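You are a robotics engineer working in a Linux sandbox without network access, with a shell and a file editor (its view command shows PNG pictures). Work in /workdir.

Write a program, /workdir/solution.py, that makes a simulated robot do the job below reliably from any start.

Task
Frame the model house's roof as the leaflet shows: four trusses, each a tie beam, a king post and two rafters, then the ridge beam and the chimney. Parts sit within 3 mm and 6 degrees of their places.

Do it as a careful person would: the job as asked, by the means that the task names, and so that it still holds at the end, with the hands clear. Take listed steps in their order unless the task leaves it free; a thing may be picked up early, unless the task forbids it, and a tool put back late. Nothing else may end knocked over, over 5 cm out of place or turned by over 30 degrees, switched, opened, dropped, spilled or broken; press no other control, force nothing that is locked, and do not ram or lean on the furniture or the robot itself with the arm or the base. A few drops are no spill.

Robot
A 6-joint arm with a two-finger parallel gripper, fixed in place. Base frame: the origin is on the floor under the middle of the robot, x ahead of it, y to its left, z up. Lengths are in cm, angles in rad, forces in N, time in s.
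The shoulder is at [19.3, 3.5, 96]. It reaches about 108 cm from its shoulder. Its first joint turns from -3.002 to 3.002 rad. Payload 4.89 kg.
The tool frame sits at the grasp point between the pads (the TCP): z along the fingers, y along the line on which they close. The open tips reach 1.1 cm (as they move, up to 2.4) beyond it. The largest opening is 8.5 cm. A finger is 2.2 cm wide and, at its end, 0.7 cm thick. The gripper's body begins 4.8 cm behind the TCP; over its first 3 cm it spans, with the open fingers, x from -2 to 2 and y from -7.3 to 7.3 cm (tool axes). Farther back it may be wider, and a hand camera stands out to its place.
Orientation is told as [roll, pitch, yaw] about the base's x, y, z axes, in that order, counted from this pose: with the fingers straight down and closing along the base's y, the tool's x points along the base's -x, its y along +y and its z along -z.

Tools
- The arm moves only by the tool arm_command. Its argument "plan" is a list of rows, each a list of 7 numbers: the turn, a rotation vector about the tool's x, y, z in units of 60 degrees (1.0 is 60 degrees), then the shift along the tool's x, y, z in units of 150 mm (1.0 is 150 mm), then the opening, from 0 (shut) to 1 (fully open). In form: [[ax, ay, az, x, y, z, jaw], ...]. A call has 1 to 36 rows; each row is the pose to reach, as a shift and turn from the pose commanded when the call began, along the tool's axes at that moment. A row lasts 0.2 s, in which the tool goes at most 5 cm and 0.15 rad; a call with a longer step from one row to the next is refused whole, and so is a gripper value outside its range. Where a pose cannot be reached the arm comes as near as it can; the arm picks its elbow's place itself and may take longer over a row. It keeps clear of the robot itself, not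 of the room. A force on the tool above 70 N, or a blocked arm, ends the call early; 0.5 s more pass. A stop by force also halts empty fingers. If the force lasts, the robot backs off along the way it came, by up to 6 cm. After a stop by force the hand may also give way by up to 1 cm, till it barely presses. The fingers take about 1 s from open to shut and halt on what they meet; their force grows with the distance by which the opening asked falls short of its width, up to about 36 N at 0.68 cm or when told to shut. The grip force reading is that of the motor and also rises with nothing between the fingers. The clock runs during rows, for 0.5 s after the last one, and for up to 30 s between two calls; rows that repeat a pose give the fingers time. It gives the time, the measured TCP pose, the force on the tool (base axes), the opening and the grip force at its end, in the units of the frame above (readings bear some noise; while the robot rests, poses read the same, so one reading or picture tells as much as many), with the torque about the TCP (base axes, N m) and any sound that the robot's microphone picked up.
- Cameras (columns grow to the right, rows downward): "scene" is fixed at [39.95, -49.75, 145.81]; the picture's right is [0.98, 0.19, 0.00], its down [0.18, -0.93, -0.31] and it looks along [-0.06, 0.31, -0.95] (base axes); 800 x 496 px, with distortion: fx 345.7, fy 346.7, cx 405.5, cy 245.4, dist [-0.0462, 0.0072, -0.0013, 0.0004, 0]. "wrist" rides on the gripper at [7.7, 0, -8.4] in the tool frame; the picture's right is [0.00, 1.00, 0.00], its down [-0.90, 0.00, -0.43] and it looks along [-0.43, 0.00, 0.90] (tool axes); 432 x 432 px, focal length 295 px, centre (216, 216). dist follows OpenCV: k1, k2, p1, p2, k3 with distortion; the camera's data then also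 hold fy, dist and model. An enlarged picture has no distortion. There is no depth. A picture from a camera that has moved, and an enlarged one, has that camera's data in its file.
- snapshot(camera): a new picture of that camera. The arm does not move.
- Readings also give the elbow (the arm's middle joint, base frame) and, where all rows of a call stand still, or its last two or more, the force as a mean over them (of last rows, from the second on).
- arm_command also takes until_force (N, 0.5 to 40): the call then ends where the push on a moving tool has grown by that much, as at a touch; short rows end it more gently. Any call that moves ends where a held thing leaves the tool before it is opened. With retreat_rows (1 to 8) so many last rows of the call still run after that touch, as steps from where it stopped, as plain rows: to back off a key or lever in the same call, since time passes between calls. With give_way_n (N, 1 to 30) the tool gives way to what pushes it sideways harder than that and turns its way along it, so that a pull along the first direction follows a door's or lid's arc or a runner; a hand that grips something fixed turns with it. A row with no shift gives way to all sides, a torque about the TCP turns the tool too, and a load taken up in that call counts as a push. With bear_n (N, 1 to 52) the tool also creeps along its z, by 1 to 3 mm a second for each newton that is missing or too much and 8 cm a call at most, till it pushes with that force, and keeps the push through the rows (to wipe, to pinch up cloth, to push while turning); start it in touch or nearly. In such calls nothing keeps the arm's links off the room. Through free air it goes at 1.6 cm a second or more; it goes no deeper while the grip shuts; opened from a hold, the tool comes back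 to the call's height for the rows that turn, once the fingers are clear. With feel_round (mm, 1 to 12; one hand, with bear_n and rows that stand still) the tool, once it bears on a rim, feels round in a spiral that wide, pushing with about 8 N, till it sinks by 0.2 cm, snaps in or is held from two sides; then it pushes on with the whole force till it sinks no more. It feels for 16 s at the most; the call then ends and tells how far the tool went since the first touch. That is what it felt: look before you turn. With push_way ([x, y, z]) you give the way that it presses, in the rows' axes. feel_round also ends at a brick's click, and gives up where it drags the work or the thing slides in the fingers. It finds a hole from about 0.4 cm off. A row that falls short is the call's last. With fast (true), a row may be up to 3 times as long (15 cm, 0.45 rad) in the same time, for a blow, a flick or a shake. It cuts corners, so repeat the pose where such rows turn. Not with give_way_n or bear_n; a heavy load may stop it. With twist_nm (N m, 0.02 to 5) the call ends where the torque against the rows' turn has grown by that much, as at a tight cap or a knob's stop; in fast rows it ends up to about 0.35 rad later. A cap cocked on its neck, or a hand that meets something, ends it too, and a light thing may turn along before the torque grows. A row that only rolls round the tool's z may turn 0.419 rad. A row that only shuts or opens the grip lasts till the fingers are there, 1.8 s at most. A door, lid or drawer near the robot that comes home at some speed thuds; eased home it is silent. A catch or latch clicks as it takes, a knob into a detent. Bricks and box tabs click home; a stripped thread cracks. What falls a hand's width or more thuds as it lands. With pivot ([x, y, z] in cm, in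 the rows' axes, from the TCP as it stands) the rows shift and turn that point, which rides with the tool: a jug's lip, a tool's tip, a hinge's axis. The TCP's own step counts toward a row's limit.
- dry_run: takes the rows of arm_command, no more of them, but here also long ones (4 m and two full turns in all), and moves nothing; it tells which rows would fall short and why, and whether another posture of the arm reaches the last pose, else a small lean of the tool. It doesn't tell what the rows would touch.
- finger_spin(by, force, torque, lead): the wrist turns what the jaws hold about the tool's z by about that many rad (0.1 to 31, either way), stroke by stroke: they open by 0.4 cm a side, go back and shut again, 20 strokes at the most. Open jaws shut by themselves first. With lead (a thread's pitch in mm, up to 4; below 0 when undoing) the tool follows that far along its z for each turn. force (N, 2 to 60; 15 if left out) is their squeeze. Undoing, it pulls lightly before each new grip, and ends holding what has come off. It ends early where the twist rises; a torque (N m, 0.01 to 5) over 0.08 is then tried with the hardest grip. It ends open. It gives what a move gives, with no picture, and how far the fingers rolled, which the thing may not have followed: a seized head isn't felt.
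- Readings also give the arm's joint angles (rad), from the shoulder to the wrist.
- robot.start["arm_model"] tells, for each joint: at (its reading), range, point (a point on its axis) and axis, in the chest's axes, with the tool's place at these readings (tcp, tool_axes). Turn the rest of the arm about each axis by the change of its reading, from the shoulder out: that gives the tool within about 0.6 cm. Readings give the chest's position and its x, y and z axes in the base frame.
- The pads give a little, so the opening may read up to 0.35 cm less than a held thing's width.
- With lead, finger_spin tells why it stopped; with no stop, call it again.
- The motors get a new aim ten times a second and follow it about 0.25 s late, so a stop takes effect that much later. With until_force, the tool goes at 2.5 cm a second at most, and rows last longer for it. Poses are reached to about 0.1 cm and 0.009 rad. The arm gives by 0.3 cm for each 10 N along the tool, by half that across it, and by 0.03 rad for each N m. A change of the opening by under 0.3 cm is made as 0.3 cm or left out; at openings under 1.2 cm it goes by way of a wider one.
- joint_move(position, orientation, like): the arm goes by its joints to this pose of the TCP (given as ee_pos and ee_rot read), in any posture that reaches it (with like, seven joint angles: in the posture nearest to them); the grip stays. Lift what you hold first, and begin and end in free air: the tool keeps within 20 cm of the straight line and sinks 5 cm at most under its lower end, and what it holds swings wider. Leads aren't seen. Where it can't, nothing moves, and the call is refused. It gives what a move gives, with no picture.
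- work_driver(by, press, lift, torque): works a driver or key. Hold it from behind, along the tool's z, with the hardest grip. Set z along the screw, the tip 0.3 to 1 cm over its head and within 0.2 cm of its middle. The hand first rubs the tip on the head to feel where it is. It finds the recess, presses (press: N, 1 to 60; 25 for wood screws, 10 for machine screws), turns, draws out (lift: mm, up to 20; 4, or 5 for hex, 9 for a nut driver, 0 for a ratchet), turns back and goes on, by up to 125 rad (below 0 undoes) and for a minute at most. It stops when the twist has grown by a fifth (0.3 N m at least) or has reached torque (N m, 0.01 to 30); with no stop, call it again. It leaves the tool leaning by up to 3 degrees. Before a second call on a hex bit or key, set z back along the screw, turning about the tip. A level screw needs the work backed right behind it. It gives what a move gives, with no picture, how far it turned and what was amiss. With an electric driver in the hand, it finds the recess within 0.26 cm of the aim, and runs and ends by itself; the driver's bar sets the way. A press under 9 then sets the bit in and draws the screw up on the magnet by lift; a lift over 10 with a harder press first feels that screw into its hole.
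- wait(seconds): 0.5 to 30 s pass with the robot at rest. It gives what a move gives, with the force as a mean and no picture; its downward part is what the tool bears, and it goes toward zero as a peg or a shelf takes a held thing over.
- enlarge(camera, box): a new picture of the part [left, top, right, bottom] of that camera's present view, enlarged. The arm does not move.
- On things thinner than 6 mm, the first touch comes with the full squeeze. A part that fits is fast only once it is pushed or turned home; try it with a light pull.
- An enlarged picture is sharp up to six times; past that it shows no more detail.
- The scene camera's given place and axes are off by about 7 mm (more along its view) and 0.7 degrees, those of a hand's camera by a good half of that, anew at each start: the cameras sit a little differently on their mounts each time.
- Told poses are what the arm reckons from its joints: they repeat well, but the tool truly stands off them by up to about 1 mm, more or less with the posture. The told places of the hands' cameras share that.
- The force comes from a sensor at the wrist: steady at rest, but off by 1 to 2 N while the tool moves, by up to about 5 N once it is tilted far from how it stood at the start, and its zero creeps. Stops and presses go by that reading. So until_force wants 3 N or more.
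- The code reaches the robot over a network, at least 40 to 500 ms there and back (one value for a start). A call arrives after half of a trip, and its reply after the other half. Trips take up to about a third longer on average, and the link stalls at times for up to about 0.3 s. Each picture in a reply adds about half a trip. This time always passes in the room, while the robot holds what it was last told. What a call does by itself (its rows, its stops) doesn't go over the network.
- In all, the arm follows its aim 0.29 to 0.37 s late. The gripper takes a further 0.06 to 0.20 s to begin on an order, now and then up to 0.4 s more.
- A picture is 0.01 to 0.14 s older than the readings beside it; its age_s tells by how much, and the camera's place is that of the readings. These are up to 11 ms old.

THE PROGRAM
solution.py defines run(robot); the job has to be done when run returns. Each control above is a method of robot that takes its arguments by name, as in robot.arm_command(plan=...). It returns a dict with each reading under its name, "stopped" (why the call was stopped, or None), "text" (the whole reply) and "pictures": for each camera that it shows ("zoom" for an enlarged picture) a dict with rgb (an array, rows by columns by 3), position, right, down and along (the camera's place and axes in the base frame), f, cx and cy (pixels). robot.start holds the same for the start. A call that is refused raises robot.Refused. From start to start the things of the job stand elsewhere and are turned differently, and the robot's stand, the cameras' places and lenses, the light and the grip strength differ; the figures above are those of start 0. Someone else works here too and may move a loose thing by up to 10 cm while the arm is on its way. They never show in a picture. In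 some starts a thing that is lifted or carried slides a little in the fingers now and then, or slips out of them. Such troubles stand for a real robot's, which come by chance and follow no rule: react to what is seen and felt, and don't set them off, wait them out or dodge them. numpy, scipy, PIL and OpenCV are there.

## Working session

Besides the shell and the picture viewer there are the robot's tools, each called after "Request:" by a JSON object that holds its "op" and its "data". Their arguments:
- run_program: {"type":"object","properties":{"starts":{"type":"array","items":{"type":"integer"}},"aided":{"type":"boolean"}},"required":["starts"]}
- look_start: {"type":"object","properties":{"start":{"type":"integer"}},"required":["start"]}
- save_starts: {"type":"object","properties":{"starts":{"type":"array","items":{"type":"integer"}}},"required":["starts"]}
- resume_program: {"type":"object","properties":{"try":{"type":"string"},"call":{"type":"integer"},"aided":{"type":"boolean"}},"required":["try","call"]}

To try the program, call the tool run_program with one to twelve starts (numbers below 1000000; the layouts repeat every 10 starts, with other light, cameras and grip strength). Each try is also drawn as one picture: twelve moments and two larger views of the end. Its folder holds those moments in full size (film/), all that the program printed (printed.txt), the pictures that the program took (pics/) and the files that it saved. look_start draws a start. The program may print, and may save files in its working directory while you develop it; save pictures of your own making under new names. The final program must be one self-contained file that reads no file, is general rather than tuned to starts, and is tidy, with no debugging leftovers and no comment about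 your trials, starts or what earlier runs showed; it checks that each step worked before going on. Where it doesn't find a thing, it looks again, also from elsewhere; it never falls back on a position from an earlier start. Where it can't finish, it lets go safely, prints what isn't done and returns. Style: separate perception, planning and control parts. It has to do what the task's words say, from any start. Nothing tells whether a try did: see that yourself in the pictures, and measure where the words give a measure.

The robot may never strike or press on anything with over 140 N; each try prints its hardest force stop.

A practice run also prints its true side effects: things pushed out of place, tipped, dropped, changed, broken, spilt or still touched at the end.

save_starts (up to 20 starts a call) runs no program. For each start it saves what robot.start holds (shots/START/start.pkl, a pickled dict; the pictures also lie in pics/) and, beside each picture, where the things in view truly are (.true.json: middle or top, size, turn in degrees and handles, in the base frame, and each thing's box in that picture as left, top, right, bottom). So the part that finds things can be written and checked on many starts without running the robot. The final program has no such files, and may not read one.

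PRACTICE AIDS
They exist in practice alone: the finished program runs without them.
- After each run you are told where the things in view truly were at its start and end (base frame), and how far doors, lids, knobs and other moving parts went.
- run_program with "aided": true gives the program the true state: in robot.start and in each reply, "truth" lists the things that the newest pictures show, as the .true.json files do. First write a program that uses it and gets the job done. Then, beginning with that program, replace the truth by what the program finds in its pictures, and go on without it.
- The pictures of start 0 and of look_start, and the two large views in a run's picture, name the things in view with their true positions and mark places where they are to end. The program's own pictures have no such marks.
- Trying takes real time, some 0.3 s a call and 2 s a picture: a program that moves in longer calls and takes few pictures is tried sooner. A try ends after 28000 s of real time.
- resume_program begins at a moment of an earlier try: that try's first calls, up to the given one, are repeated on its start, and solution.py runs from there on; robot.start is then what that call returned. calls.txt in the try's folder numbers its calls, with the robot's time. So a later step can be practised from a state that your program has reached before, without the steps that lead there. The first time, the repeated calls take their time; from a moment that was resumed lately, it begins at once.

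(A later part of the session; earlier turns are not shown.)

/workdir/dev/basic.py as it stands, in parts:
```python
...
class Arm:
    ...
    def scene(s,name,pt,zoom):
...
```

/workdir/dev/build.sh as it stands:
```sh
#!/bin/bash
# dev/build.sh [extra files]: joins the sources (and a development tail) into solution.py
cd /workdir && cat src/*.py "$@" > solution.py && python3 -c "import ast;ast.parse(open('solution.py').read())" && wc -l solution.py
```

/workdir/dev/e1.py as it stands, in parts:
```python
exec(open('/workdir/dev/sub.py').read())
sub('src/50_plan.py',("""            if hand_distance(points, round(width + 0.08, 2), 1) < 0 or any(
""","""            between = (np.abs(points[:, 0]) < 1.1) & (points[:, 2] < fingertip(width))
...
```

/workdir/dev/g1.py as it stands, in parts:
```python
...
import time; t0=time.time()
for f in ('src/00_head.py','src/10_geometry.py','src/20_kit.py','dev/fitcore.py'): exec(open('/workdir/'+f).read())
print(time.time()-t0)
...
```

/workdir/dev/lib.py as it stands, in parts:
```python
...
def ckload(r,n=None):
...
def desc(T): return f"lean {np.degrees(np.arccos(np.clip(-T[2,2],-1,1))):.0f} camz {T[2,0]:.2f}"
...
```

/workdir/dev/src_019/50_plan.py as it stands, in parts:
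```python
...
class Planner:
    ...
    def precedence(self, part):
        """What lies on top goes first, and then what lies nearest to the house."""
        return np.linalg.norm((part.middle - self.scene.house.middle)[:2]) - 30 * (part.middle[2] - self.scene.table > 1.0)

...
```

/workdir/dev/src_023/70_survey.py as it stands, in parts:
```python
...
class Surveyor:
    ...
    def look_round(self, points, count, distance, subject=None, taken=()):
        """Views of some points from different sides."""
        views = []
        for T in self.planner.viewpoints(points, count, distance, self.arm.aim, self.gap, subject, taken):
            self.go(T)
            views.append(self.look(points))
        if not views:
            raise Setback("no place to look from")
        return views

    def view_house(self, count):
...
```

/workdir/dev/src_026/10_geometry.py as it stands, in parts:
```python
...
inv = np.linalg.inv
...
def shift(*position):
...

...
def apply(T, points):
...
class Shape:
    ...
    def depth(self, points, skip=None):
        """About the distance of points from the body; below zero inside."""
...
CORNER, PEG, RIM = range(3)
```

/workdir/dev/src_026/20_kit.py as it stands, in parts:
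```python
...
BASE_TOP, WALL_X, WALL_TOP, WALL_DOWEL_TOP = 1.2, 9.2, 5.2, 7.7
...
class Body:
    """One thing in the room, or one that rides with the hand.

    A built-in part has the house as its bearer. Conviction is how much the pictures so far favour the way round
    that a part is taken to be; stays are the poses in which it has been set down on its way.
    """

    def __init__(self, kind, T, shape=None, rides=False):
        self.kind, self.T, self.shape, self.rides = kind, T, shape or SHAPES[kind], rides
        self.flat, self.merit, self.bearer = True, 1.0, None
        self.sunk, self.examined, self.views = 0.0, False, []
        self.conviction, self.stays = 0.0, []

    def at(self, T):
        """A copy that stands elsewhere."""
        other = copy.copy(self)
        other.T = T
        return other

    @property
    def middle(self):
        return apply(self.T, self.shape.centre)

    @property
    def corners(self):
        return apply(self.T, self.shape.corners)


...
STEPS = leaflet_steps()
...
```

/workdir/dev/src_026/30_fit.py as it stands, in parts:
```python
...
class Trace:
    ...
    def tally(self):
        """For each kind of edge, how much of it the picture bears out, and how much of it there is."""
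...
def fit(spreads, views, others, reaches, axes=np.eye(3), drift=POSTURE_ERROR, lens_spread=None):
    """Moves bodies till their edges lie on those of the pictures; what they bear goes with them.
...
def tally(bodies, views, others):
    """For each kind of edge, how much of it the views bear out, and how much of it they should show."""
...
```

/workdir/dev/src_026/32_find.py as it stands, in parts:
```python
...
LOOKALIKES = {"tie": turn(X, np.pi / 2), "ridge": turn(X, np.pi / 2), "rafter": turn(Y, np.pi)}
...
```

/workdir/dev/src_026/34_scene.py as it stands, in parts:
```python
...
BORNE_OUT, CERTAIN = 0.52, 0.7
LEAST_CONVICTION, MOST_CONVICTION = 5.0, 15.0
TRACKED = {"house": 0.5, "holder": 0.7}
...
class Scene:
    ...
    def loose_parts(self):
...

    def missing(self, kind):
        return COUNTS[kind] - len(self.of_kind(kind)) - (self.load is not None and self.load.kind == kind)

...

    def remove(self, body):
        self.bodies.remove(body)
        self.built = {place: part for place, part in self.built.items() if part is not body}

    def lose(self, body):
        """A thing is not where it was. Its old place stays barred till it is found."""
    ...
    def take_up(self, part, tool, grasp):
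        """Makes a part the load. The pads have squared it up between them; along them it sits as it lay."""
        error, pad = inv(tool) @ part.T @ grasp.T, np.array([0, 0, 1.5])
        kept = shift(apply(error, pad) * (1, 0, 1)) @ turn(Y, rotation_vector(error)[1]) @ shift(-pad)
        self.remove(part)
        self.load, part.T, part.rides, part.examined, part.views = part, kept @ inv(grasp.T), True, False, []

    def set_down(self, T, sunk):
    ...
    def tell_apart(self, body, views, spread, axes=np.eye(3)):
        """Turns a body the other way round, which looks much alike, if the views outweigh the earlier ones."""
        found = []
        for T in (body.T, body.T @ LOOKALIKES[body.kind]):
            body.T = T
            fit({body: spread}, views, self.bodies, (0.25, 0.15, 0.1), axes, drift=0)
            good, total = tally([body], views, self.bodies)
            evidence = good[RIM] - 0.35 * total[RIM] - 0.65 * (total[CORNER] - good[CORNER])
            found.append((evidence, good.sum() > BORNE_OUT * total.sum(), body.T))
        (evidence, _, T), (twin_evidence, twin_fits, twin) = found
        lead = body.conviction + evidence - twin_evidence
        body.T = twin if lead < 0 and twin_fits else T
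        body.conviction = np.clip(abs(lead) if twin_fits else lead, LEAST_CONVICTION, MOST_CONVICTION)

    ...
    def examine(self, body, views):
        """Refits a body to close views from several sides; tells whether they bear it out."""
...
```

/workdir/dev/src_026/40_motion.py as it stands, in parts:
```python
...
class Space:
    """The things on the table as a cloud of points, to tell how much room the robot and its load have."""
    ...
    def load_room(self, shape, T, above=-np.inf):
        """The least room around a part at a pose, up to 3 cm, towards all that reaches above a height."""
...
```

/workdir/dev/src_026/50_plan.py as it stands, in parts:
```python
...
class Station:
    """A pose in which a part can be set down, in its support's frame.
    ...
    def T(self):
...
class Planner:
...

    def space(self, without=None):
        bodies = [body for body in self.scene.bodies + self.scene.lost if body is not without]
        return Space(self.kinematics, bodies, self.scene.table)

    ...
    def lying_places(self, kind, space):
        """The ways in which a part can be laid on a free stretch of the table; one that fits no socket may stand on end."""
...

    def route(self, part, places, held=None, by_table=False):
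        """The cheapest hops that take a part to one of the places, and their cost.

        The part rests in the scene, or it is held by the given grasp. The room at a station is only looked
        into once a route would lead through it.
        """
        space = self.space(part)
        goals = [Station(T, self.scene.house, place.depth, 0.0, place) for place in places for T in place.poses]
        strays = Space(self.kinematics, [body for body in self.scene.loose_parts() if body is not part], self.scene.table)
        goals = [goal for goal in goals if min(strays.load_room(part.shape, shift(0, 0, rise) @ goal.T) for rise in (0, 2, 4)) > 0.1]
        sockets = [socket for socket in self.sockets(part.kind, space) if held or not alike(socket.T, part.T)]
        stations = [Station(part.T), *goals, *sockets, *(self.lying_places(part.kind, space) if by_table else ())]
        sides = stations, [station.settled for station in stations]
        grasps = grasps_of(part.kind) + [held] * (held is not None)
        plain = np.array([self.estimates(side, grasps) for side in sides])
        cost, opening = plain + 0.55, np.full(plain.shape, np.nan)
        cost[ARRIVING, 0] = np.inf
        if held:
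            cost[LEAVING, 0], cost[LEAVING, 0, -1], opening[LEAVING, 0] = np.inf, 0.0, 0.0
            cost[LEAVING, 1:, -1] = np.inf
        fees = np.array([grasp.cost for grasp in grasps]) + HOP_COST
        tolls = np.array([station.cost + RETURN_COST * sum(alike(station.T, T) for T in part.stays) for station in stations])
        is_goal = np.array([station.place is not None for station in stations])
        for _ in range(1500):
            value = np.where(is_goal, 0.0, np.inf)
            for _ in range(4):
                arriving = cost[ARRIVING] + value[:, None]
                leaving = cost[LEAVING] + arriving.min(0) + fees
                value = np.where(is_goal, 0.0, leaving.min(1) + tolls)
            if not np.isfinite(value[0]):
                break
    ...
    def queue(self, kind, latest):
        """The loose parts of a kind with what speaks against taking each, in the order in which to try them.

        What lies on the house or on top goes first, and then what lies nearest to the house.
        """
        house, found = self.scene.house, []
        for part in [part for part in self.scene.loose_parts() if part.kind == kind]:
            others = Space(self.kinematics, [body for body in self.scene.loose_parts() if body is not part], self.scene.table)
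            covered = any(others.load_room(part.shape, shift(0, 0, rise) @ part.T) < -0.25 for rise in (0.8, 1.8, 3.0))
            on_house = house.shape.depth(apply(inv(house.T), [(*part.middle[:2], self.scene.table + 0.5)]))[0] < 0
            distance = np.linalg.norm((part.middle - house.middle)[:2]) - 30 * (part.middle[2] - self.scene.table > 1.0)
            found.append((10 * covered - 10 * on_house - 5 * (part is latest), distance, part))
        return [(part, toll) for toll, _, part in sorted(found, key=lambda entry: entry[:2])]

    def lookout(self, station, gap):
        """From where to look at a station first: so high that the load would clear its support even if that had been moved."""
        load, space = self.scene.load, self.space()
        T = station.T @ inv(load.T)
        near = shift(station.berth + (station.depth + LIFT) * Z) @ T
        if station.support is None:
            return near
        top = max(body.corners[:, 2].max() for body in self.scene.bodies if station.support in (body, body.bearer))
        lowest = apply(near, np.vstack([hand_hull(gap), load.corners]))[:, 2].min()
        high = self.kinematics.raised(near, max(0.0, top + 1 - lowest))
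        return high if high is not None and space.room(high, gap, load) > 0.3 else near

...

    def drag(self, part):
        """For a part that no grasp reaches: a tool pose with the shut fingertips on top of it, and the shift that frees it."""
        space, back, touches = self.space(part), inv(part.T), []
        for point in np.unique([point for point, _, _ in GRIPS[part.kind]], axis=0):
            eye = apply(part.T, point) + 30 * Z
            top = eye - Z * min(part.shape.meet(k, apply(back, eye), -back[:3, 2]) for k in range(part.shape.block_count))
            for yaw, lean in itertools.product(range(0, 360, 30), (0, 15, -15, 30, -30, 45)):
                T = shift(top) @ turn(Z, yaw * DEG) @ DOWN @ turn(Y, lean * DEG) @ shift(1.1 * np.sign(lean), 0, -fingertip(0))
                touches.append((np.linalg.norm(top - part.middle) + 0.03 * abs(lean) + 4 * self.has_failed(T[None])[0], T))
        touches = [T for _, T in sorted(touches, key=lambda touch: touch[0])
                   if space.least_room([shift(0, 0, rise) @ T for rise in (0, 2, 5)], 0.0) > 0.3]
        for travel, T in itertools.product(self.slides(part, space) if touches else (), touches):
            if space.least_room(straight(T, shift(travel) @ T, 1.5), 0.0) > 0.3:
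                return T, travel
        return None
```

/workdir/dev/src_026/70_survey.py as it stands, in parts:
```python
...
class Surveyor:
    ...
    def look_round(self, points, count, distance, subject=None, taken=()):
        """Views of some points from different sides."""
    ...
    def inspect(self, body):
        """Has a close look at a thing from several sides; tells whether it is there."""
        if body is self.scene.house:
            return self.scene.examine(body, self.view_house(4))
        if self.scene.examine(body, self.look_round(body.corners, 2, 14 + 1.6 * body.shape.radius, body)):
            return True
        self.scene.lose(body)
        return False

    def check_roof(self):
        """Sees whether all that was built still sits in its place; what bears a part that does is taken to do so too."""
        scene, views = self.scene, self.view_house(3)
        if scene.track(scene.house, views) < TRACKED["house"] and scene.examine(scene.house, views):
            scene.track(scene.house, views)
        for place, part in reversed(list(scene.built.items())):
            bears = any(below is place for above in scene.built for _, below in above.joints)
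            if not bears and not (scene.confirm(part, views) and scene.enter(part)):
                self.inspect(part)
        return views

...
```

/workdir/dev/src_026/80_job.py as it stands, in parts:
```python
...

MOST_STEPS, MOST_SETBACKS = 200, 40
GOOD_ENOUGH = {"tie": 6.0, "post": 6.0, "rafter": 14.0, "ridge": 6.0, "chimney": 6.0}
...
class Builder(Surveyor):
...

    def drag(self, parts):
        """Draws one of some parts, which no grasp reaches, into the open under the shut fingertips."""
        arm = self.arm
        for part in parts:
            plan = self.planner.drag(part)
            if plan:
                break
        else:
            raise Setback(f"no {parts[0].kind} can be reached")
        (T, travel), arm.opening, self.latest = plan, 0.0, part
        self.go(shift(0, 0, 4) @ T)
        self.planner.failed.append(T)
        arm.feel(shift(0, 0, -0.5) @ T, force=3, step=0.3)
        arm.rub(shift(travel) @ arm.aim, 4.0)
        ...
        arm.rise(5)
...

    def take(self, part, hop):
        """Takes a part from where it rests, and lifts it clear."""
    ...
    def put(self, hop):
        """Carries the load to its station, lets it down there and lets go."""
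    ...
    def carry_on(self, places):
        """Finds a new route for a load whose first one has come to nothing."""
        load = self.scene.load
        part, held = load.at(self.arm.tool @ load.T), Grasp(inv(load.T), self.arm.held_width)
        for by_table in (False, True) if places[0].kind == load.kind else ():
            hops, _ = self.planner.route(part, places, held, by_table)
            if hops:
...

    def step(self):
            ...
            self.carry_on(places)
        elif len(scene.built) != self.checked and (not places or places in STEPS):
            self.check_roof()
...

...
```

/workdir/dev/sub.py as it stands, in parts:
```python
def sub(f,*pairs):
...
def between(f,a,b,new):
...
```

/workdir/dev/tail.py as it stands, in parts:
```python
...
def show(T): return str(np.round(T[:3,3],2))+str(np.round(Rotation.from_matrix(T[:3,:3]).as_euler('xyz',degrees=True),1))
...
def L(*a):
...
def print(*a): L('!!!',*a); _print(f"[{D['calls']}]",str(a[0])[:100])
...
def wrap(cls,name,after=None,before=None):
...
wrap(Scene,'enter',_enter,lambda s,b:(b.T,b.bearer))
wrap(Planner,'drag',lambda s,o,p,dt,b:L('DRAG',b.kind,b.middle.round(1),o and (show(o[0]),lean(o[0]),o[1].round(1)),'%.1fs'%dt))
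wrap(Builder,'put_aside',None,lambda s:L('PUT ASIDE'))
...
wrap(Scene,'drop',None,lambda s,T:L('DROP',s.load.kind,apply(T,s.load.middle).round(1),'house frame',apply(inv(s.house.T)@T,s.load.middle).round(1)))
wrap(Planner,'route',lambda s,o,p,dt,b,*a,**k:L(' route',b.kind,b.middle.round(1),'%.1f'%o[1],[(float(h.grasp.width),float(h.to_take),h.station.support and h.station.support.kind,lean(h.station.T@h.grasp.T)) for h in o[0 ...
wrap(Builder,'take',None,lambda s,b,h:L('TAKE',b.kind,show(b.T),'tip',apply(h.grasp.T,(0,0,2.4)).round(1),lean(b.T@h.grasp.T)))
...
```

```bash
cd /workdir && export OMP_NUM_THREADS=1 OPENBLAS_NUM_THREADS=1 && python3 - <<'E'
import sys; sys.path.insert(0,'dev')
from sub import *
between('src/34_scene.py','        found = []\n        for T in (body.T, body.T @ LOOKALIKES','        lead = body.conviction','''        def weigh(T):
            body.T = T
            fit({body: spread}, views, self.bodies, (0.25, 0.15, 0.1), axes, drift=0)
            good, total = tally([body], views, self.bodies)
            return good[RIM] - 0.35 * total[RIM] - 0.65 * (total[CORNER] - good[CORNER]), good.sum() > BORNE_OUT * total.sum(), body.T

        (evidence, _, T), (twin_evidence, twin_fits, twin) = (
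            max((weigh(way @ shift(x, 0, 0)) for x in (0, -0.25, 0.25)), key=lambda entry: entry[0])
            for way in (body.T, body.T @ LOOKALIKES[body.kind]))
''')
sub('src/34_scene.py',
('LEAST_CONVICTION, MOST_CONVICTION = 5.0, 15.0','LEAST_CONVICTION, FAIR_CONVICTION, MOST_CONVICTION = 5.0, 10.0, 15.0'),
('''    def missing(self, kind):''','''    def strays(self):
        """The parts that have fallen onto the house or into it."""
        def on_house(part):
            shadow = apply(inv(self.house.T), np.vstack([part.corners, part.middle])) * (1, 1, 0) + BASE_TOP / 2 * Z
            return self.house.shape.depth(shadow).min() < -0.4

        return [part for part in self.loose_parts() if not part.sunk and on_house(part)]

    def missing(self, kind):'''),
('''        self.load, part.T, part.rides, part.examined, part.views = part, kept @ inv(grasp.T), True, False, []
''','''        self.load, part.T, part.rides, part.bearer, part.examined, part.views = part, kept @ inv(grasp.T), True, None, False, []
'''))
sub('src/20_kit.py',('''that a part is taken to be; stays are the poses in which it has been set down on its way.''',
'''that a part is taken to be; stays are the poses in which it has been set down on its way, and mishaps count
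    the setbacks that it has had in the hand.'''),
('self.conviction, self.stays = 0.0, []','self.conviction, self.stays, self.mishaps = 0.0, [], 0'))
sub('src/70_survey.py',
('''        if self.scene.examine(body, self.look_round(body.corners, 2, 14 + 1.6 * body.shape.radius, body)):
            return True
        self.scene.lose(body)
        return False
''','''        views = []
        while len(views) < 5 and (not views or body.kind in LOOKALIKES and not body.bearer and body.conviction < FAIR_CONVICTION):
            views += self.look_round(body.corners, 2, 14 + 1.6 * body.shape.radius, body, views)
            if not self.scene.examine(body, views):
                self.scene.lose(body)
                return False
        return True
'''),
('''"""Has a close look at a thing from several sides; tells whether it is there."""''',
 '''"""Has a close look at a thing, from more sides while it is in doubt which way round it is; tells whether it is there."""'''))
sub('src/50_plan.py',
('''    def space(self, without=None):
        bodies = [body for body in self.scene.bodies + self.scene.lost if body is not without]
''','''    def space(self, *without):
        bodies = [body for body in self.scene.bodies + self.scene.lost if body not in without]
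'''),
('''    def route(self, part, places, held=None, by_table=False):
        """The cheapest hops that take a part to one of the places, and their cost.

        The part rests in the scene, or it is held by the given grasp. The room at a station is only looked
        into once a route would lead through it.
        """
        space = self.space(part)
''','''    def route(self, part, places, held=None, by_table=False, without=()):
        """The cheapest hops that take a part to one of the places, or onto the table if there are none; and their cost.

        The part rests in the scene, or it is held by the given grasp. The room at a station is only looked
        into once a route would lead through it.
        """
        space = self.space(part, *without)
'''),
('''        stations = [Station(part.T), *goals, *sockets, *(self.lying_places(part.kind, space) if by_table else ())]
''','''        lying = list(self.lying_places(part.kind, space)) if by_table or not places else []
        stations = [Station(part.T), *goals, *sockets, *lying]
'''),
('is_goal = np.array([station.place is not None for station in stations])','is_goal = np.array([station in (goals if places else lying) for station in stations])'),
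('''        What lies on the house or on top goes first, and then what lies nearest to the house.''','''        What lies on top goes first, and then what lies nearest to the house.'''),
('''            on_house = house.shape.depth(apply(inv(house.T), [(*part.middle[:2], self.scene.table + 0.5)]))[0] < 0
''',''),
('10 * covered - 10 * on_house - 5','10 * covered - 5'),
('''    def lookout(self''','''    def in_the_way(self, part):
        """The built parts that have to come off before one that fell among them can be taken or dragged out, the topmost first."""
        built = self.scene.built

        def covers(body):
            space = Space(self.kinematics, [body], self.scene.table)
            return any(space.load_room(part.shape, shift(0, 0, rise) @ part.T, self.scene.table) < -0.25 for rise in range(1, 15))

        places = [place for step in STEPS for place in sorted(step, key=lambda place: -np.linalg.norm(
            apply(self.scene.house.T, place.T[:3, 3]) - part.middle)) if place in built]
        covering = [place for place in places if covers(built[place])]
        for frees in (lambda off: self.route(part, (), without=off)[0], lambda off: self.drag(part, off)):
            if not covering and frees(()):
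                return []
            off = list(places)
            if frees(list(built.values())):
                for place in places:
                    rest = [other for other in off if other is not place]
                    if place not in covering and not any(below in off for _, below in place.joints) and frees([built[p] for p in rest]):
                        off = rest
                return [built[place] for place in reversed(off) if not self.scene.bears(place)]
        return []

    def lookout(self'''),
('''    def drag(self, part):''','''    def drag(self, part, without=()):'''),
('space, back, touches = self.space(part), inv(part.T), []','space, back, touches = self.space(part, *without), inv(part.T), []'))
sub('src/34_scene.py',('''    def remove(self, body):''','''    def bears(self, place):
        return any(below is place for above in self.built for _, below in above.joints)

    def remove(self, body):'''))
sub('src/70_survey.py',('''            bears = any(below is place for above in scene.built for _, below in above.joints)
            if not bears and not''','''            if not scene.bears(place) and not'''))
sub('src/80_job.py',
('MOST_STEPS, MOST_SETBACKS = 200, 40','MOST_STEPS, MOST_SETBACKS, MOST_MISHAPS = 250, 40, 2'),
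('''    def drag(self, parts):''','''    def clear_house(self, stray):
        """Lays a part that fell on the house on the table again, or first what has been built in its way."""
        if not stray.examined:
            return self.inspect(stray)
        for part in self.planner.in_the_way(stray) or [stray]:
            hops, _ = self.planner.route(part, ())
            if hops:
                self.take(part, hops[0])
                return self.put(hops[0])
        return self.drag([stray])

    def drag(self, parts):'''),
('''        """Finds a new route for a load whose first one has come to nothing."""''',
 '''        """Finds a new route for a load whose first one has come to nothing, or puts it aside to be looked at anew."""'''),
('''        for by_table in (False, True) if places[0].kind == load.kind else ():
''','''        wanted = places[0].kind == load.kind and load.mishaps < MOST_MISHAPS and not self.scene.strays()
        load.mishaps += 1
        for by_table in (False, True) if wanted else ():
'''),
('''        elif len(scene.built) != self.checked''','''        elif scene.strays():
            self.clear_house(scene.strays()[0])
        elif len(scene.built) != self.checked'''))
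sub('src/20_kit.py',('''the setbacks that it has had in the hand.''','''how often it has been left in the hand by a setback.'''))
sub('dev/tail.py',("wrap(Planner,'drag',lambda s,o,p,dt,b:L(","wrap(Planner,'in_the_way',lambda s,o,p,dt,b:L('IN THE WAY of',b.kind,[P.name for P,q in s.scene.built.items() if q in o],'%.1fs'%dt))\nwrap(Planner,'drag',lambda s,o,p,dt,b,*a:not a and L("),
("wrap(Planner,'route',lambda s,o,p,dt,b,*a,**k:L(","wrap(Planner,'route',lambda s,o,p,dt,b,*a,**k:'without' not in k and L("))
E
cat > dev/t9.py <<'E'
exec(open('/workdir/dev/lib.py').read())
for s,n in eval(sys.argv[1]):
    b=ckload(s,n); sc=b.scene; pl=b.planner
    for k in range(12):
        st=sc.strays()
        if not st: print('no strays'); break
        t=time.time(); off=pl.in_the_way(st[0]); names={q:P.name for P,q in sc.built.items()}
        print(s,n,st[0].kind,show(inv(sc.house.T)@st[0].T),[names[o] for o in off],'%.1fs'%(time.time()-t))
        for part in off or st[:1]:
            hops,c=pl.route(part,())
            print('   ',part.kind,'%.1f'%c,hops and [(desc(part.T@h.grasp.T),h.station.support and h.station.support.kind,desc(h.station.T@h.grasp.T)) for h in hops])
            if hops: break
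        if not hops: print('drag',pl.drag(st[0])); break
        sc.remove(part); part.bearer=None; part.T=hops[0].station.T; sc.bodies.append(part)
E
(python3 dev/t9.py "[('026_start73',268),('026_start77',178),('026_start77',230),('026_start73',304)]" > /tmp/a.txt 2>&1 & python3 dev/t9.py "[('026_start75',616),('026_start78',806)]" > /tmp/b.txt 2>&1; wait); cat /tmp/a.txt /tmp/b.txt
```

```text
026_start73 268 post [ 0.99 -4.32  1.49][  1.8 -59.4  -1.4] ['tie beam 2'] 2.2s
    tie 7.6 [('lean 0 camz -0.00', None, 'lean 0 camz 0.00')]
026_start73 268 post [ 0.99 -4.32  1.49][  1.8 -59.4  -1.4] [] 0.3s
    post 4.0 [('lean 1 camz 0.01', None, 'lean 0 camz -0.01')]
no strays
026_start77 178 post [-4.02 -5.1   5.74][-178.5   63.6 -176.7] ['tie beam 2'] 1.2s
    tie 7.5 [('lean 0 camz 0.00', None, 'lean 0 camz 0.00')]
026_start77 178 post [-4.02 -5.1   5.74][-178.5   63.6 -176.7] [] 0.2s
    post 3.7 [('lean 4 camz 0.06', None, 'lean 3 camz 0.06')]
no strays
026_start77 230 post [-3.97 -5.09  5.73][-179.8   63.8 -178.1] ['king post 2', 'king post 1'] 1.9s
    post 4.1 [('lean 45 camz 0.71', None, 'lean 15 camz -0.27')]
026_start77 230 post [-3.97 -5.09  5.73][-179.8   63.8 -178.1] ['king post 1', 'tie beam 2'] 2.0s
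    post 7.0 [('lean 45 camz 0.71', None, 'lean 15 camz -0.27')]
026_start77 230 post [-3.97 -5.09  5.73][-179.8   63.8 -178.1] ['tie beam 2'] 1.8s
    tie 7.7 [('lean 0 camz 0.00', None, 'lean 0 camz 0.00')]
026_start77 230 post [-3.97 -5.09  5.73][-179.8   63.8 -178.1] [] 0.6s
    post 4.0 [('lean 19 camz 0.32', None, 'lean 18 camz 0.32')]
no strays
026_start73 304 post [ 1.01 -4.33  1.52][  1.6 -59.5  -1.7] ['king post 2'] 1.8s
    post 4.1 [('lean 45 camz 0.71', None, 'lean 15 camz -0.27')]
026_start73 304 post [ 1.01 -4.33  1.52][  1.6 -59.5  -1.7] ['tie beam 2'] 1.9s
    tie 7.6 [('lean 0 camz -0.00', None, 'lean 0 camz 0.00')]
026_start73 304 post [ 1.01 -4.33  1.52][  1.6 -59.5  -1.7] [] 0.3s
    post 4.0 [('lean 1 camz 0.01', None, 'lean 0 camz -0.01')]
no strays
026_start75 616 rafter [3.24 7.72 3.71][175.7  44.4 173. ] ["rafter 4 on the chimney's side"] 13.3s
    rafter 6.9 [('lean 30 camz 0.50', None, 'lean 4 camz 0.07')]
026_start75 616 rafter [3.24 7.72 3.71][175.7  44.4 173. ] ['king post 4'] 11.6s
    post 4.1 [('lean 45 camz 0.71', None, 'lean 15 camz -0.27')]
026_start75 616 rafter [3.24 7.72 3.71][175.7  44.4 173. ] ['tie beam 4'] 9.1s
    tie 7.6 [('lean 0 camz -0.00', None, 'lean 0 camz 0.00')]
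026_start75 616 rafter [3.24 7.72 3.71][175.7  44.4 173. ] [] 0.6s
    rafter 5.0 [('lean 16 camz 0.27', None, 'lean 35 camz 0.57')]
no strays
026_start78 806 ridge [ 0.19 -7.15  5.99][   2.5   -0.1 -177.8] ['rafter 1 on the far side', "rafter 1 on the chimney's side"] 11.9s
    rafter 6.9 [('lean 30 camz 0.50', None, 'lean 4 camz 0.07')]
026_start78 806 ridge [ 0.19 -7.15  5.99][   2.5   -0.1 -177.8] ["rafter 1 on the chimney's side"] 9.2s
    rafter 6.9 [('lean 30 camz 0.50', None, 'lean 4 camz 0.07')]
026_start78 806 ridge [ 0.19 -7.15  5.99][   2.5   -0.1 -177.8] ['king post 1'] 9.7s
    post 7.1 [('lean 45 camz 0.71', None, 'lean 15 camz -0.27')]
026_start78 806 ridge [ 0.19 -7.15  5.99][   2.5   -0.1 -177.8] ['tie beam 1'] 10.8s
    tie inf None
drag (array([[ -0.966,   0.   ,   0.259,  50.728],
       [  0.   ,   1.   ,   0.   , -19.163],
       [ -0.259,   0.   ,  -0.966,  83.407],
       [  0.   ,   0.   ,   0.   ,   1.   ]]), array([ -0., -12.,   0.]))
```

```bash
cd /workdir && dev/build.sh dev/tail.py && for s in 73:2 77:1 75:6 78:8; do ls runs/026_start${s%:*}/ck${s#*:}??.pkl | sed 's/.*ck//;s/.pkl//' | tr '\n' ' '; echo; done; echo "dict(setbacks=8,upto=8,resume=['/workdir/runs/026_start73/ck264.pkl','/workdir/runs/026_start77/ck230.pkl'])" > dev/cfg.txt
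```

```text
2583 solution.py
207 226 232 250 258 264 286 
115 136 154 160 168 174 195 
606 612 634 637 650 667 675 
802 806 842 846 882 886 
```

```bash
cd /workdir && echo "dict(setbacks=8,upto=8,resume=['/workdir/runs/026_start73/ck264.pkl','/workdir/runs/026_start77/ck230.pkl'])" > dev/cfg.txt; ls runs/026_start77/ck2*
```

```text
runs/026_start77/ck213.pkl
runs/026_start77/ck230.pkl
runs/026_start77/ck266.pkl
runs/026_start77/ck272.pkl
```

Request:
{"op": "resume_program", "data": {"try": "026_start73", "call": 264}}

```text
start 73: the program ran to its end; ended at 813 s after 107 calls; force stops 0; side effects: none; picture: runs/027_start73/film.png
truly, at the start (base frame, cm): model house middle [46.0, 56.9, 77.8], turned -42.0 degrees; rafter middle [57.7, 67.4, 74.7], turned 106.0 degrees; rafter middle [26.3, 68.8, 77.2], turned 127.0 degrees; rafter middle [38.7, 81.8, 75.0], turned -7.0 degrees; rafter middle [31.4, 74.7, 75.8], turned 81.0 degrees; rafter middle [14.9, 89.9, 74.7], turned -161.0 degrees; rafter middle [19.4, 61.9, 74.7], turned 134.0 degrees; rafter middle [12.9, 61.4, 74.7], turned 123.0 degrees; rafter middle [31.3, 96.8, 75.1], turned 98.0 degrees; tie beam middle [56.2, 41.7, 74.7], turned 46.0 degrees; king post middle [77.8, 22.5, 79.5], turned -27.0 degrees; tie beam middle [64.7, 39.9, 74.7], turned 31.0 degrees; king post middle [80.0, 26.7, 79.5], turned -27.0 degrees; tie beam middle [59.6, 22.1, 74.7], turned 144.0 degrees; king post middle [82.1, 30.9, 79.5], turned -27.0 degrees; tie beam middle [76.3, 40.8, 74.7], turned 37.0 degrees
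truly, at the end (base frame, cm): model house middle [46.0, 56.9, 77.8], turned -42.0 degrees; rafter middle [57.7, 67.4, 74.7], turned 106.0 degrees; rafter middle [26.3, 68.8, 77.2], turned 127.0 degrees; rafter middle [38.7, 81.8, 75.0], turned -7.0 degrees; rafter middle [31.4, 74.7, 75.8], turned 81.0 degrees; rafter middle [14.9, 89.9, 74.7], turned -161.0 degrees; rafter middle [19.4, 61.9, 74.7], turned 134.0 degrees; rafter middle [12.9, 61.4, 74.7], turned 123.0 degrees; rafter middle [31.3, 96.8, 75.1], turned 98.0 degrees; tie beam middle [41.3, 49.0, 79.9], turned -42.0 degrees; king post middle [49.4, 57.9, 84.3], turned -42.0 degrees; tie beam middle [49.4, 57.9, 79.9], turned -42.0 degrees; king post middle [45.4, 53.5, 84.3], turned -42.0 degrees; tie beam middle [53.4, 62.4, 79.9], turned -42.0 degrees; king post middle [53.4, 62.5, 84.3], turned 138.0 degrees; tie beam middle [45.4, 53.4, 79.9], turned 138.0 degrees
```

Request:
{"op": "resume_program", "data": {"try": "026_start77", "call": 230}}

```text
start 77: the program ran to its end; ended at 836 s after 147 calls; force stops 0; side effects: none; picture: runs/028_start77/film.png
truly, at the start (base frame, cm): model house middle [38.8, 49.6, 77.8], turned -43.0 degrees; rafter middle [38.9, 76.5, 74.7], turned -123.0 degrees; rafter middle [19.8, 64.6, 75.3], turned -73.0 degrees; rafter middle [23.0, 64.3, 77.2], turned 138.0 degrees; rafter middle [51.3, 64.1, 74.7], turned 35.0 degrees; rafter middle [21.6, 92.8, 74.7], turned -119.0 degrees; rafter middle [-3.0, 80.2, 74.7], turned 25.0 degrees; rafter middle [-0.9, 61.3, 74.7], turned -23.0 degrees; rafter middle [13.0, 79.4, 75.8], turned 37.0 degrees; tie beam middle [55.5, 30.6, 74.7], turned 74.0 degrees; king post middle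 [61.1, 13.3, 79.5], turned -53.0 degrees; tie beam middle [48.5, 14.6, 74.7], turned -35.0 degrees; king post middle [64.9, 16.1, 79.5], turned -53.0 degrees; tie beam middle [63.8, 49.3, 74.7], turned -46.0 degrees; king post middle [68.6, 19.0, 79.5], turned -53.0 degrees; tie beam middle [64.2, 25.2, 74.7], turned 43.0 degrees
truly, at the end (base frame, cm): model house middle [38.8, 49.6, 77.8], turned -43.0 degrees; rafter middle [38.9, 76.5, 74.7], turned -123.0 degrees; rafter middle [19.8, 64.6, 75.3], turned -73.0 degrees; rafter middle [23.0, 64.3, 77.2], turned 138.0 degrees; rafter middle [51.3, 64.1, 74.7], turned 35.0 degrees; rafter middle [21.6, 92.8, 74.7], turned -119.0 degrees; rafter middle [-3.0, 80.2, 74.7], turned 25.0 degrees; rafter middle [-0.9, 61.3, 74.7], turned -23.0 degrees; rafter middle [13.0, 79.4, 75.8], turned 37.0 degrees; tie beam middle [38.0, 46.3, 79.9], turned 137.0 degrees; king post middle [33.9, 41.9, 84.3], turned 137.0 degrees; tie beam middle [46.2, 55.0, 79.9], turned -43.0 degrees; king post middle [46.2, 54.9, 84.3], turned -44.0 degrees; tie beam middle [33.9, 41.9, 79.9], turned -43.0 degrees; king post middle [38.0, 46.3, 84.3], turned -43.0 degrees; tie beam middle [42.0, 50.6, 79.9], turned -43.0 degrees
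```

```bash
cd /workdir && echo "dict(setbacks=8,resume=['/workdir/runs/026_start75/ck612.pkl','/workdir/runs/026_start78/ck802.pkl'])" > dev/cfg.txt; dev/lg 028_start77 230 380 170 | grep -v "sight\|grip\|follow" | head -50
```

```text
[230] IN THE WAY of post ['king post 1', 'king post 2'] 2.9s
[230] route post [37.9 46.3 84.2] 4.1 [(1.4, 3.0, None, 'lean 15 camz -0.27')] 0.2s
[230] TAKE post [37.89 46.28 79.32][0. -0. -42.8] tip [-0.4 0. 4.1] lean 45 camz 0.71
[236] PUT None
[242] press True twist 0.05 dF [-0.4 0.4 0.4] short [0.01 0.05 0.25]
[246] IN THE WAY of post ['tie beam 2', 'king post 1'] 2.6s
[246] route post [33.8 41.9 84.2] 7.0 [(1.4, 3.0, None, 'lean 15 camz -0.27')] 0.2s
[246] TAKE post [33.79 41.91 79.32][-0. -0.1 -43.2] tip [-0.8 0. 3.7] lean 45 camz 0.71
[252] PUT None
[258] press True twist 0.05 dF [-0.3 0.6 0.4] short [-0.03 -0.01 0.26]
[262] IN THE WAY of post ['tie beam 2'] 2.2s
[262] route tie [37.9 46.3 79.8] 7.7 [(1.4, 3.0, None, 'lean 0 camz 0.00')] 2.8s
[262] TAKE tie [37.91 46.3 79.82][-0.1 -0.1 -43.3] tip [4.5 0. -0.2] lean 0 camz 0.00
[268] PUT None
[274] press True twist 0.05 dF [-0.1 -0.1 0.3] short [0.03 0. 0.28]
[278] IN THE WAY of post [] 0.7s
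[278] route post [36.9 44.6 77.5] 4.0 [(1.4, 2.2, None, 'lean 18 camz 0.32')] 0.8s
[278] TAKE post [33.58 47.48 79.65][-179.7 63.9 138.8] tip [-0. 0. 4.5] lean 19 camz 0.32
[284] PUT None
[290] press True twist 0.01 dF [0. 0. 0.1] short [0.02 0.02 0.23]
[294] route tie [62. 44.1 74.7] 7.5 [(1.4, 3.0, 'house', 'lean 0 camz -0.00')] 0.4s
[294] TAKE tie [61.99 44.09 74.69][-0.2 -0.3 -153.2] tip [4.5 0. -0.2] lean 0 camz 0.01
[299] PUT tie beam 2
[305] press True twist 0.01 dF [-0.5 -0.4 0.1] short [-0.02 -0. -0.04]
[306] press False twist 0.03 dF [-0.8 -0.7 6.2] short [-0.02 -0.01 0.23]
[310] ENTER tie beam 2 True [0. -0.02 0.15][0.2 -0.2 0.2]
[310] route post [50. 32. 76.3] inf [] 0.1s
[310] route post [60.5 33.6 76.7] 7.0 [(1.4, 3.0, 'house', 'lean 45 camz 0.71')] 0.2s
[310] route post [51.4 23.1 76.7] 7.0 [(1.4, 3.0, 'house', 'lean 45 camz 0.71')] 0.1s
[310] TAKE post [54.53 25.97 74.25][-0.3 -60. 43.5] tip [-0.8 0. 3.7] lean 15 camz -0.26
[316] PUT king post 1
[322] press True twist 0.05 dF [-0.3 0. 0.4] short [-0.02 -0.01 0.03]
[323] press False twist 0.17 dF [-0.5 -0.7 7.4] short [0.03 0.03 0.25]
[327] ENTER king post 1 True [0.13 0.03 -0.01][0.1 -0.7 0.2]
[327] route post [50. 32. 76.3] inf [] 0.1s
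[327] route post [60.5 33.6 76.7] 7.1 [(1.4, 3.0, 'house', 'lean 45 camz 0.71')] 0.2s
[327] TAKE post [63.62 36.55 74.27][-0.1 -60.4 43.3] tip [-0.4 0. 4.1] lean 15 camz -0.27
[333] PUT king post 2
[340] press True twist 0.06 dF [0. -0.1 -0.3] short [-0.01 0.03 -0.02]
[341] press False twist 0.07 dF [-1.1 -0.8 6.6] short [-0.01 0.04 0.21]
[345] ENTER king post 2 True [0.07 0. -0.07][-0. -0.7 0.1]
[345] route post [50. 32. 76.3] inf [] 0.1s
[345] route post [50. 32. 76.3] 12.1 [(1.4, 3.0, None, 'lean 45 camz 0.70'), (1.4, 3.0, 'house', 'lean 45 camz 0.71')] 0.3s
[345] TAKE post [53.26 29.1 78.43][179.9 63.6 -42.1] tip [0.5 0. 4.6] lean 11 camz -0.20
[350] PUT None
[356] press True twist 0.00 dF [0.2 0.2 0.2] short [-0. 0.02 0.17]
[360] route post [60.5 33.6 76.6] 7.1 [(1.4, 3.0, 'house', 'lean 45 camz 0.71')] 0.2s
[360] TAKE post [64.03 31.27 74.11][-0.5 59.1 146.7] tip [0.4 0. 4.1] lean 14 camz -0.24
[366] PUT king post 4
[372] press True twist 0.06 dF [0.1 -0.7 -0.2] short [-0.01 -0.03 -0.]
```

Request:
{"op": "resume_program", "data": {"try": "026_start75", "call": 612}}

```text
start 75: the program ran to its end; ended at 2054 s after 233 calls; force stops 0; side effects: none; picture: runs/029_start75/film.png
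truly, at the start (base frame, cm): model house middle [59.7, 44.2, 77.8], turned -46.0 degrees; rafter middle [19.0, 57.5, 74.7], turned 121.0 degrees; rafter middle [44.3, 80.2, 74.7], turned 10.0 degrees; rafter middle [48.7, 58.5, 74.7], turned 14.0 degrees; rafter middle [57.9, 69.2, 74.7], turned 44.0 degrees; rafter middle [39.8, 80.0, 75.1], turned -174.0 degrees; rafter middle [17.5, 56.1, 74.7], turned 117.0 degrees; rafter middle [22.8, 78.8, 74.7], turned -10.0 degrees; rafter middle [50.8, 75.5, 74.7], turned 92.0 degrees; tie beam middle [62.1, 19.1, 74.7], turned 140.0 degrees; king post middle [81.9, 18.8, 79.5], turned -61.0 degrees; tie beam middle [75.9, 31.9, 74.7], turned 65.0 degrees; king post middle [86.0, 21.0, 79.5], turned -61.0 degrees; tie beam middle [77.6, 22.8, 74.7], turned 45.0 degrees; king post middle [90.1, 23.3, 79.5], turned -61.0 degrees; tie beam middle [101.3, 18.0, 74.7], turned -143.0 degrees
truly, at the end (base frame, cm): model house middle [59.7, 44.2, 77.8], turned -46.0 degrees; rafter middle [67.0, 40.9, 83.2], turned -47.0 degrees; rafter middle [62.6, 36.7, 83.2], turned -47.0 degrees; rafter middle [59.1, 49.0, 83.2], turned 133.0 degrees; rafter middle [50.5, 40.8, 83.2], turned 134.0 degrees; rafter middle [63.6, 53.1, 83.2], turned 134.0 degrees; rafter middle [71.3, 45.0, 83.2], turned -47.0 degrees; rafter middle [54.9, 44.9, 83.2], turned 133.0 degrees; rafter middle [58.3, 32.6, 83.2], turned -46.0 degrees; tie beam middle [58.7, 40.8, 79.9], turned 134.0 degrees; king post middle [54.4, 36.7, 84.3], turned 133.0 degrees; tie beam middle [54.4, 36.7, 79.9], turned 134.0 degrees; king post middle [58.7, 40.8, 84.3], turned 133.0 degrees; tie beam middle [63.1, 44.9, 79.9], turned -46.0 degrees; king post middle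 [63.1, 44.9, 84.3], turned 135.0 degrees; tie beam middle [67.5, 49.1, 79.9], turned 134.0 degrees
[822] Trying again: a chimney is not where it was.
[845] The roof is framed.
```

Request:
{"op": "resume_program", "data": {"try": "026_start78", "call": 802}}

```text
start 78: the program ran to its end; ended at 2558 s after 187 calls; force stops 0; side effects: none; picture: runs/030_start78/film.png
truly, at the start (base frame, cm): model house middle [57.3, -15.2, 77.8], turned -90.0 degrees; rafter middle [57.4, 7.1, 75.3], turned 164.0 degrees; rafter middle [44.3, 11.9, 74.7], turned -101.0 degrees; rafter middle [77.5, -11.2, 74.7], turned 17.0 degrees; rafter middle [90.6, 18.3, 74.7], turned -91.0 degrees; rafter middle [43.9, 25.0, 75.1], turned -121.0 degrees; rafter middle [59.7, 21.7, 75.3], turned -86.0 degrees; rafter middle [39.4, 11.8, 74.7], turned -89.0 degrees; rafter middle [75.6, 24.2, 74.7], turned -142.0 degrees; tie beam middle [56.6, -32.0, 74.7], turned 6.0 degrees; king post middle [50.9, -61.6, 79.5], turned -83.0 degrees; tie beam middle [77.9, -46.5, 74.7], turned -100.0 degrees; king post middle [55.6, -61.0, 79.5], turned -83.0 degrees; tie beam middle [41.1, -53.8, 74.7], turned 101.0 degrees; king post middle [60.2, -60.4, 79.5], turned -83.0 degrees; tie beam middle [62.1, -46.5, 74.7], turned 3.0 degrees
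truly, at the end (base frame, cm): model house middle [57.3, -15.2, 77.8], turned -90.0 degrees; rafter middle [48.3, -22.5, 83.2], turned -90.0 degrees; rafter middle [54.4, -11.3, 83.2], turned 90.0 degrees; rafter middle [66.3, -22.7, 83.2], turned -91.0 degrees; rafter middle [60.3, -22.6, 83.2], turned -91.0 degrees; rafter middle [54.3, -22.6, 83.2], turned -91.0 degrees; rafter middle [48.3, -11.3, 83.2], turned 89.0 degrees; rafter middle [60.4, -11.4, 83.2], turned 90.0 degrees; rafter middle [66.4, -11.4, 83.2], turned 90.0 degrees; tie beam middle [48.3, -16.9, 79.9], turned 90.0 degrees; king post middle [66.4, -17.1, 84.3], turned -90.0 degrees; tie beam middle [60.3, -17.0, 79.9], turned -90.0 degrees; king post middle [60.4, -17.0, 84.3], turned 90.0 degrees; tie beam middle [66.3, -17.0, 79.9], turned 90.0 degrees; king post middle [54.4, -16.9, 84.3], turned 90.0 degrees; tie beam middle [54.3, -16.9, 79.9], turned -90.0 degrees
[989] The roof is framed.
```

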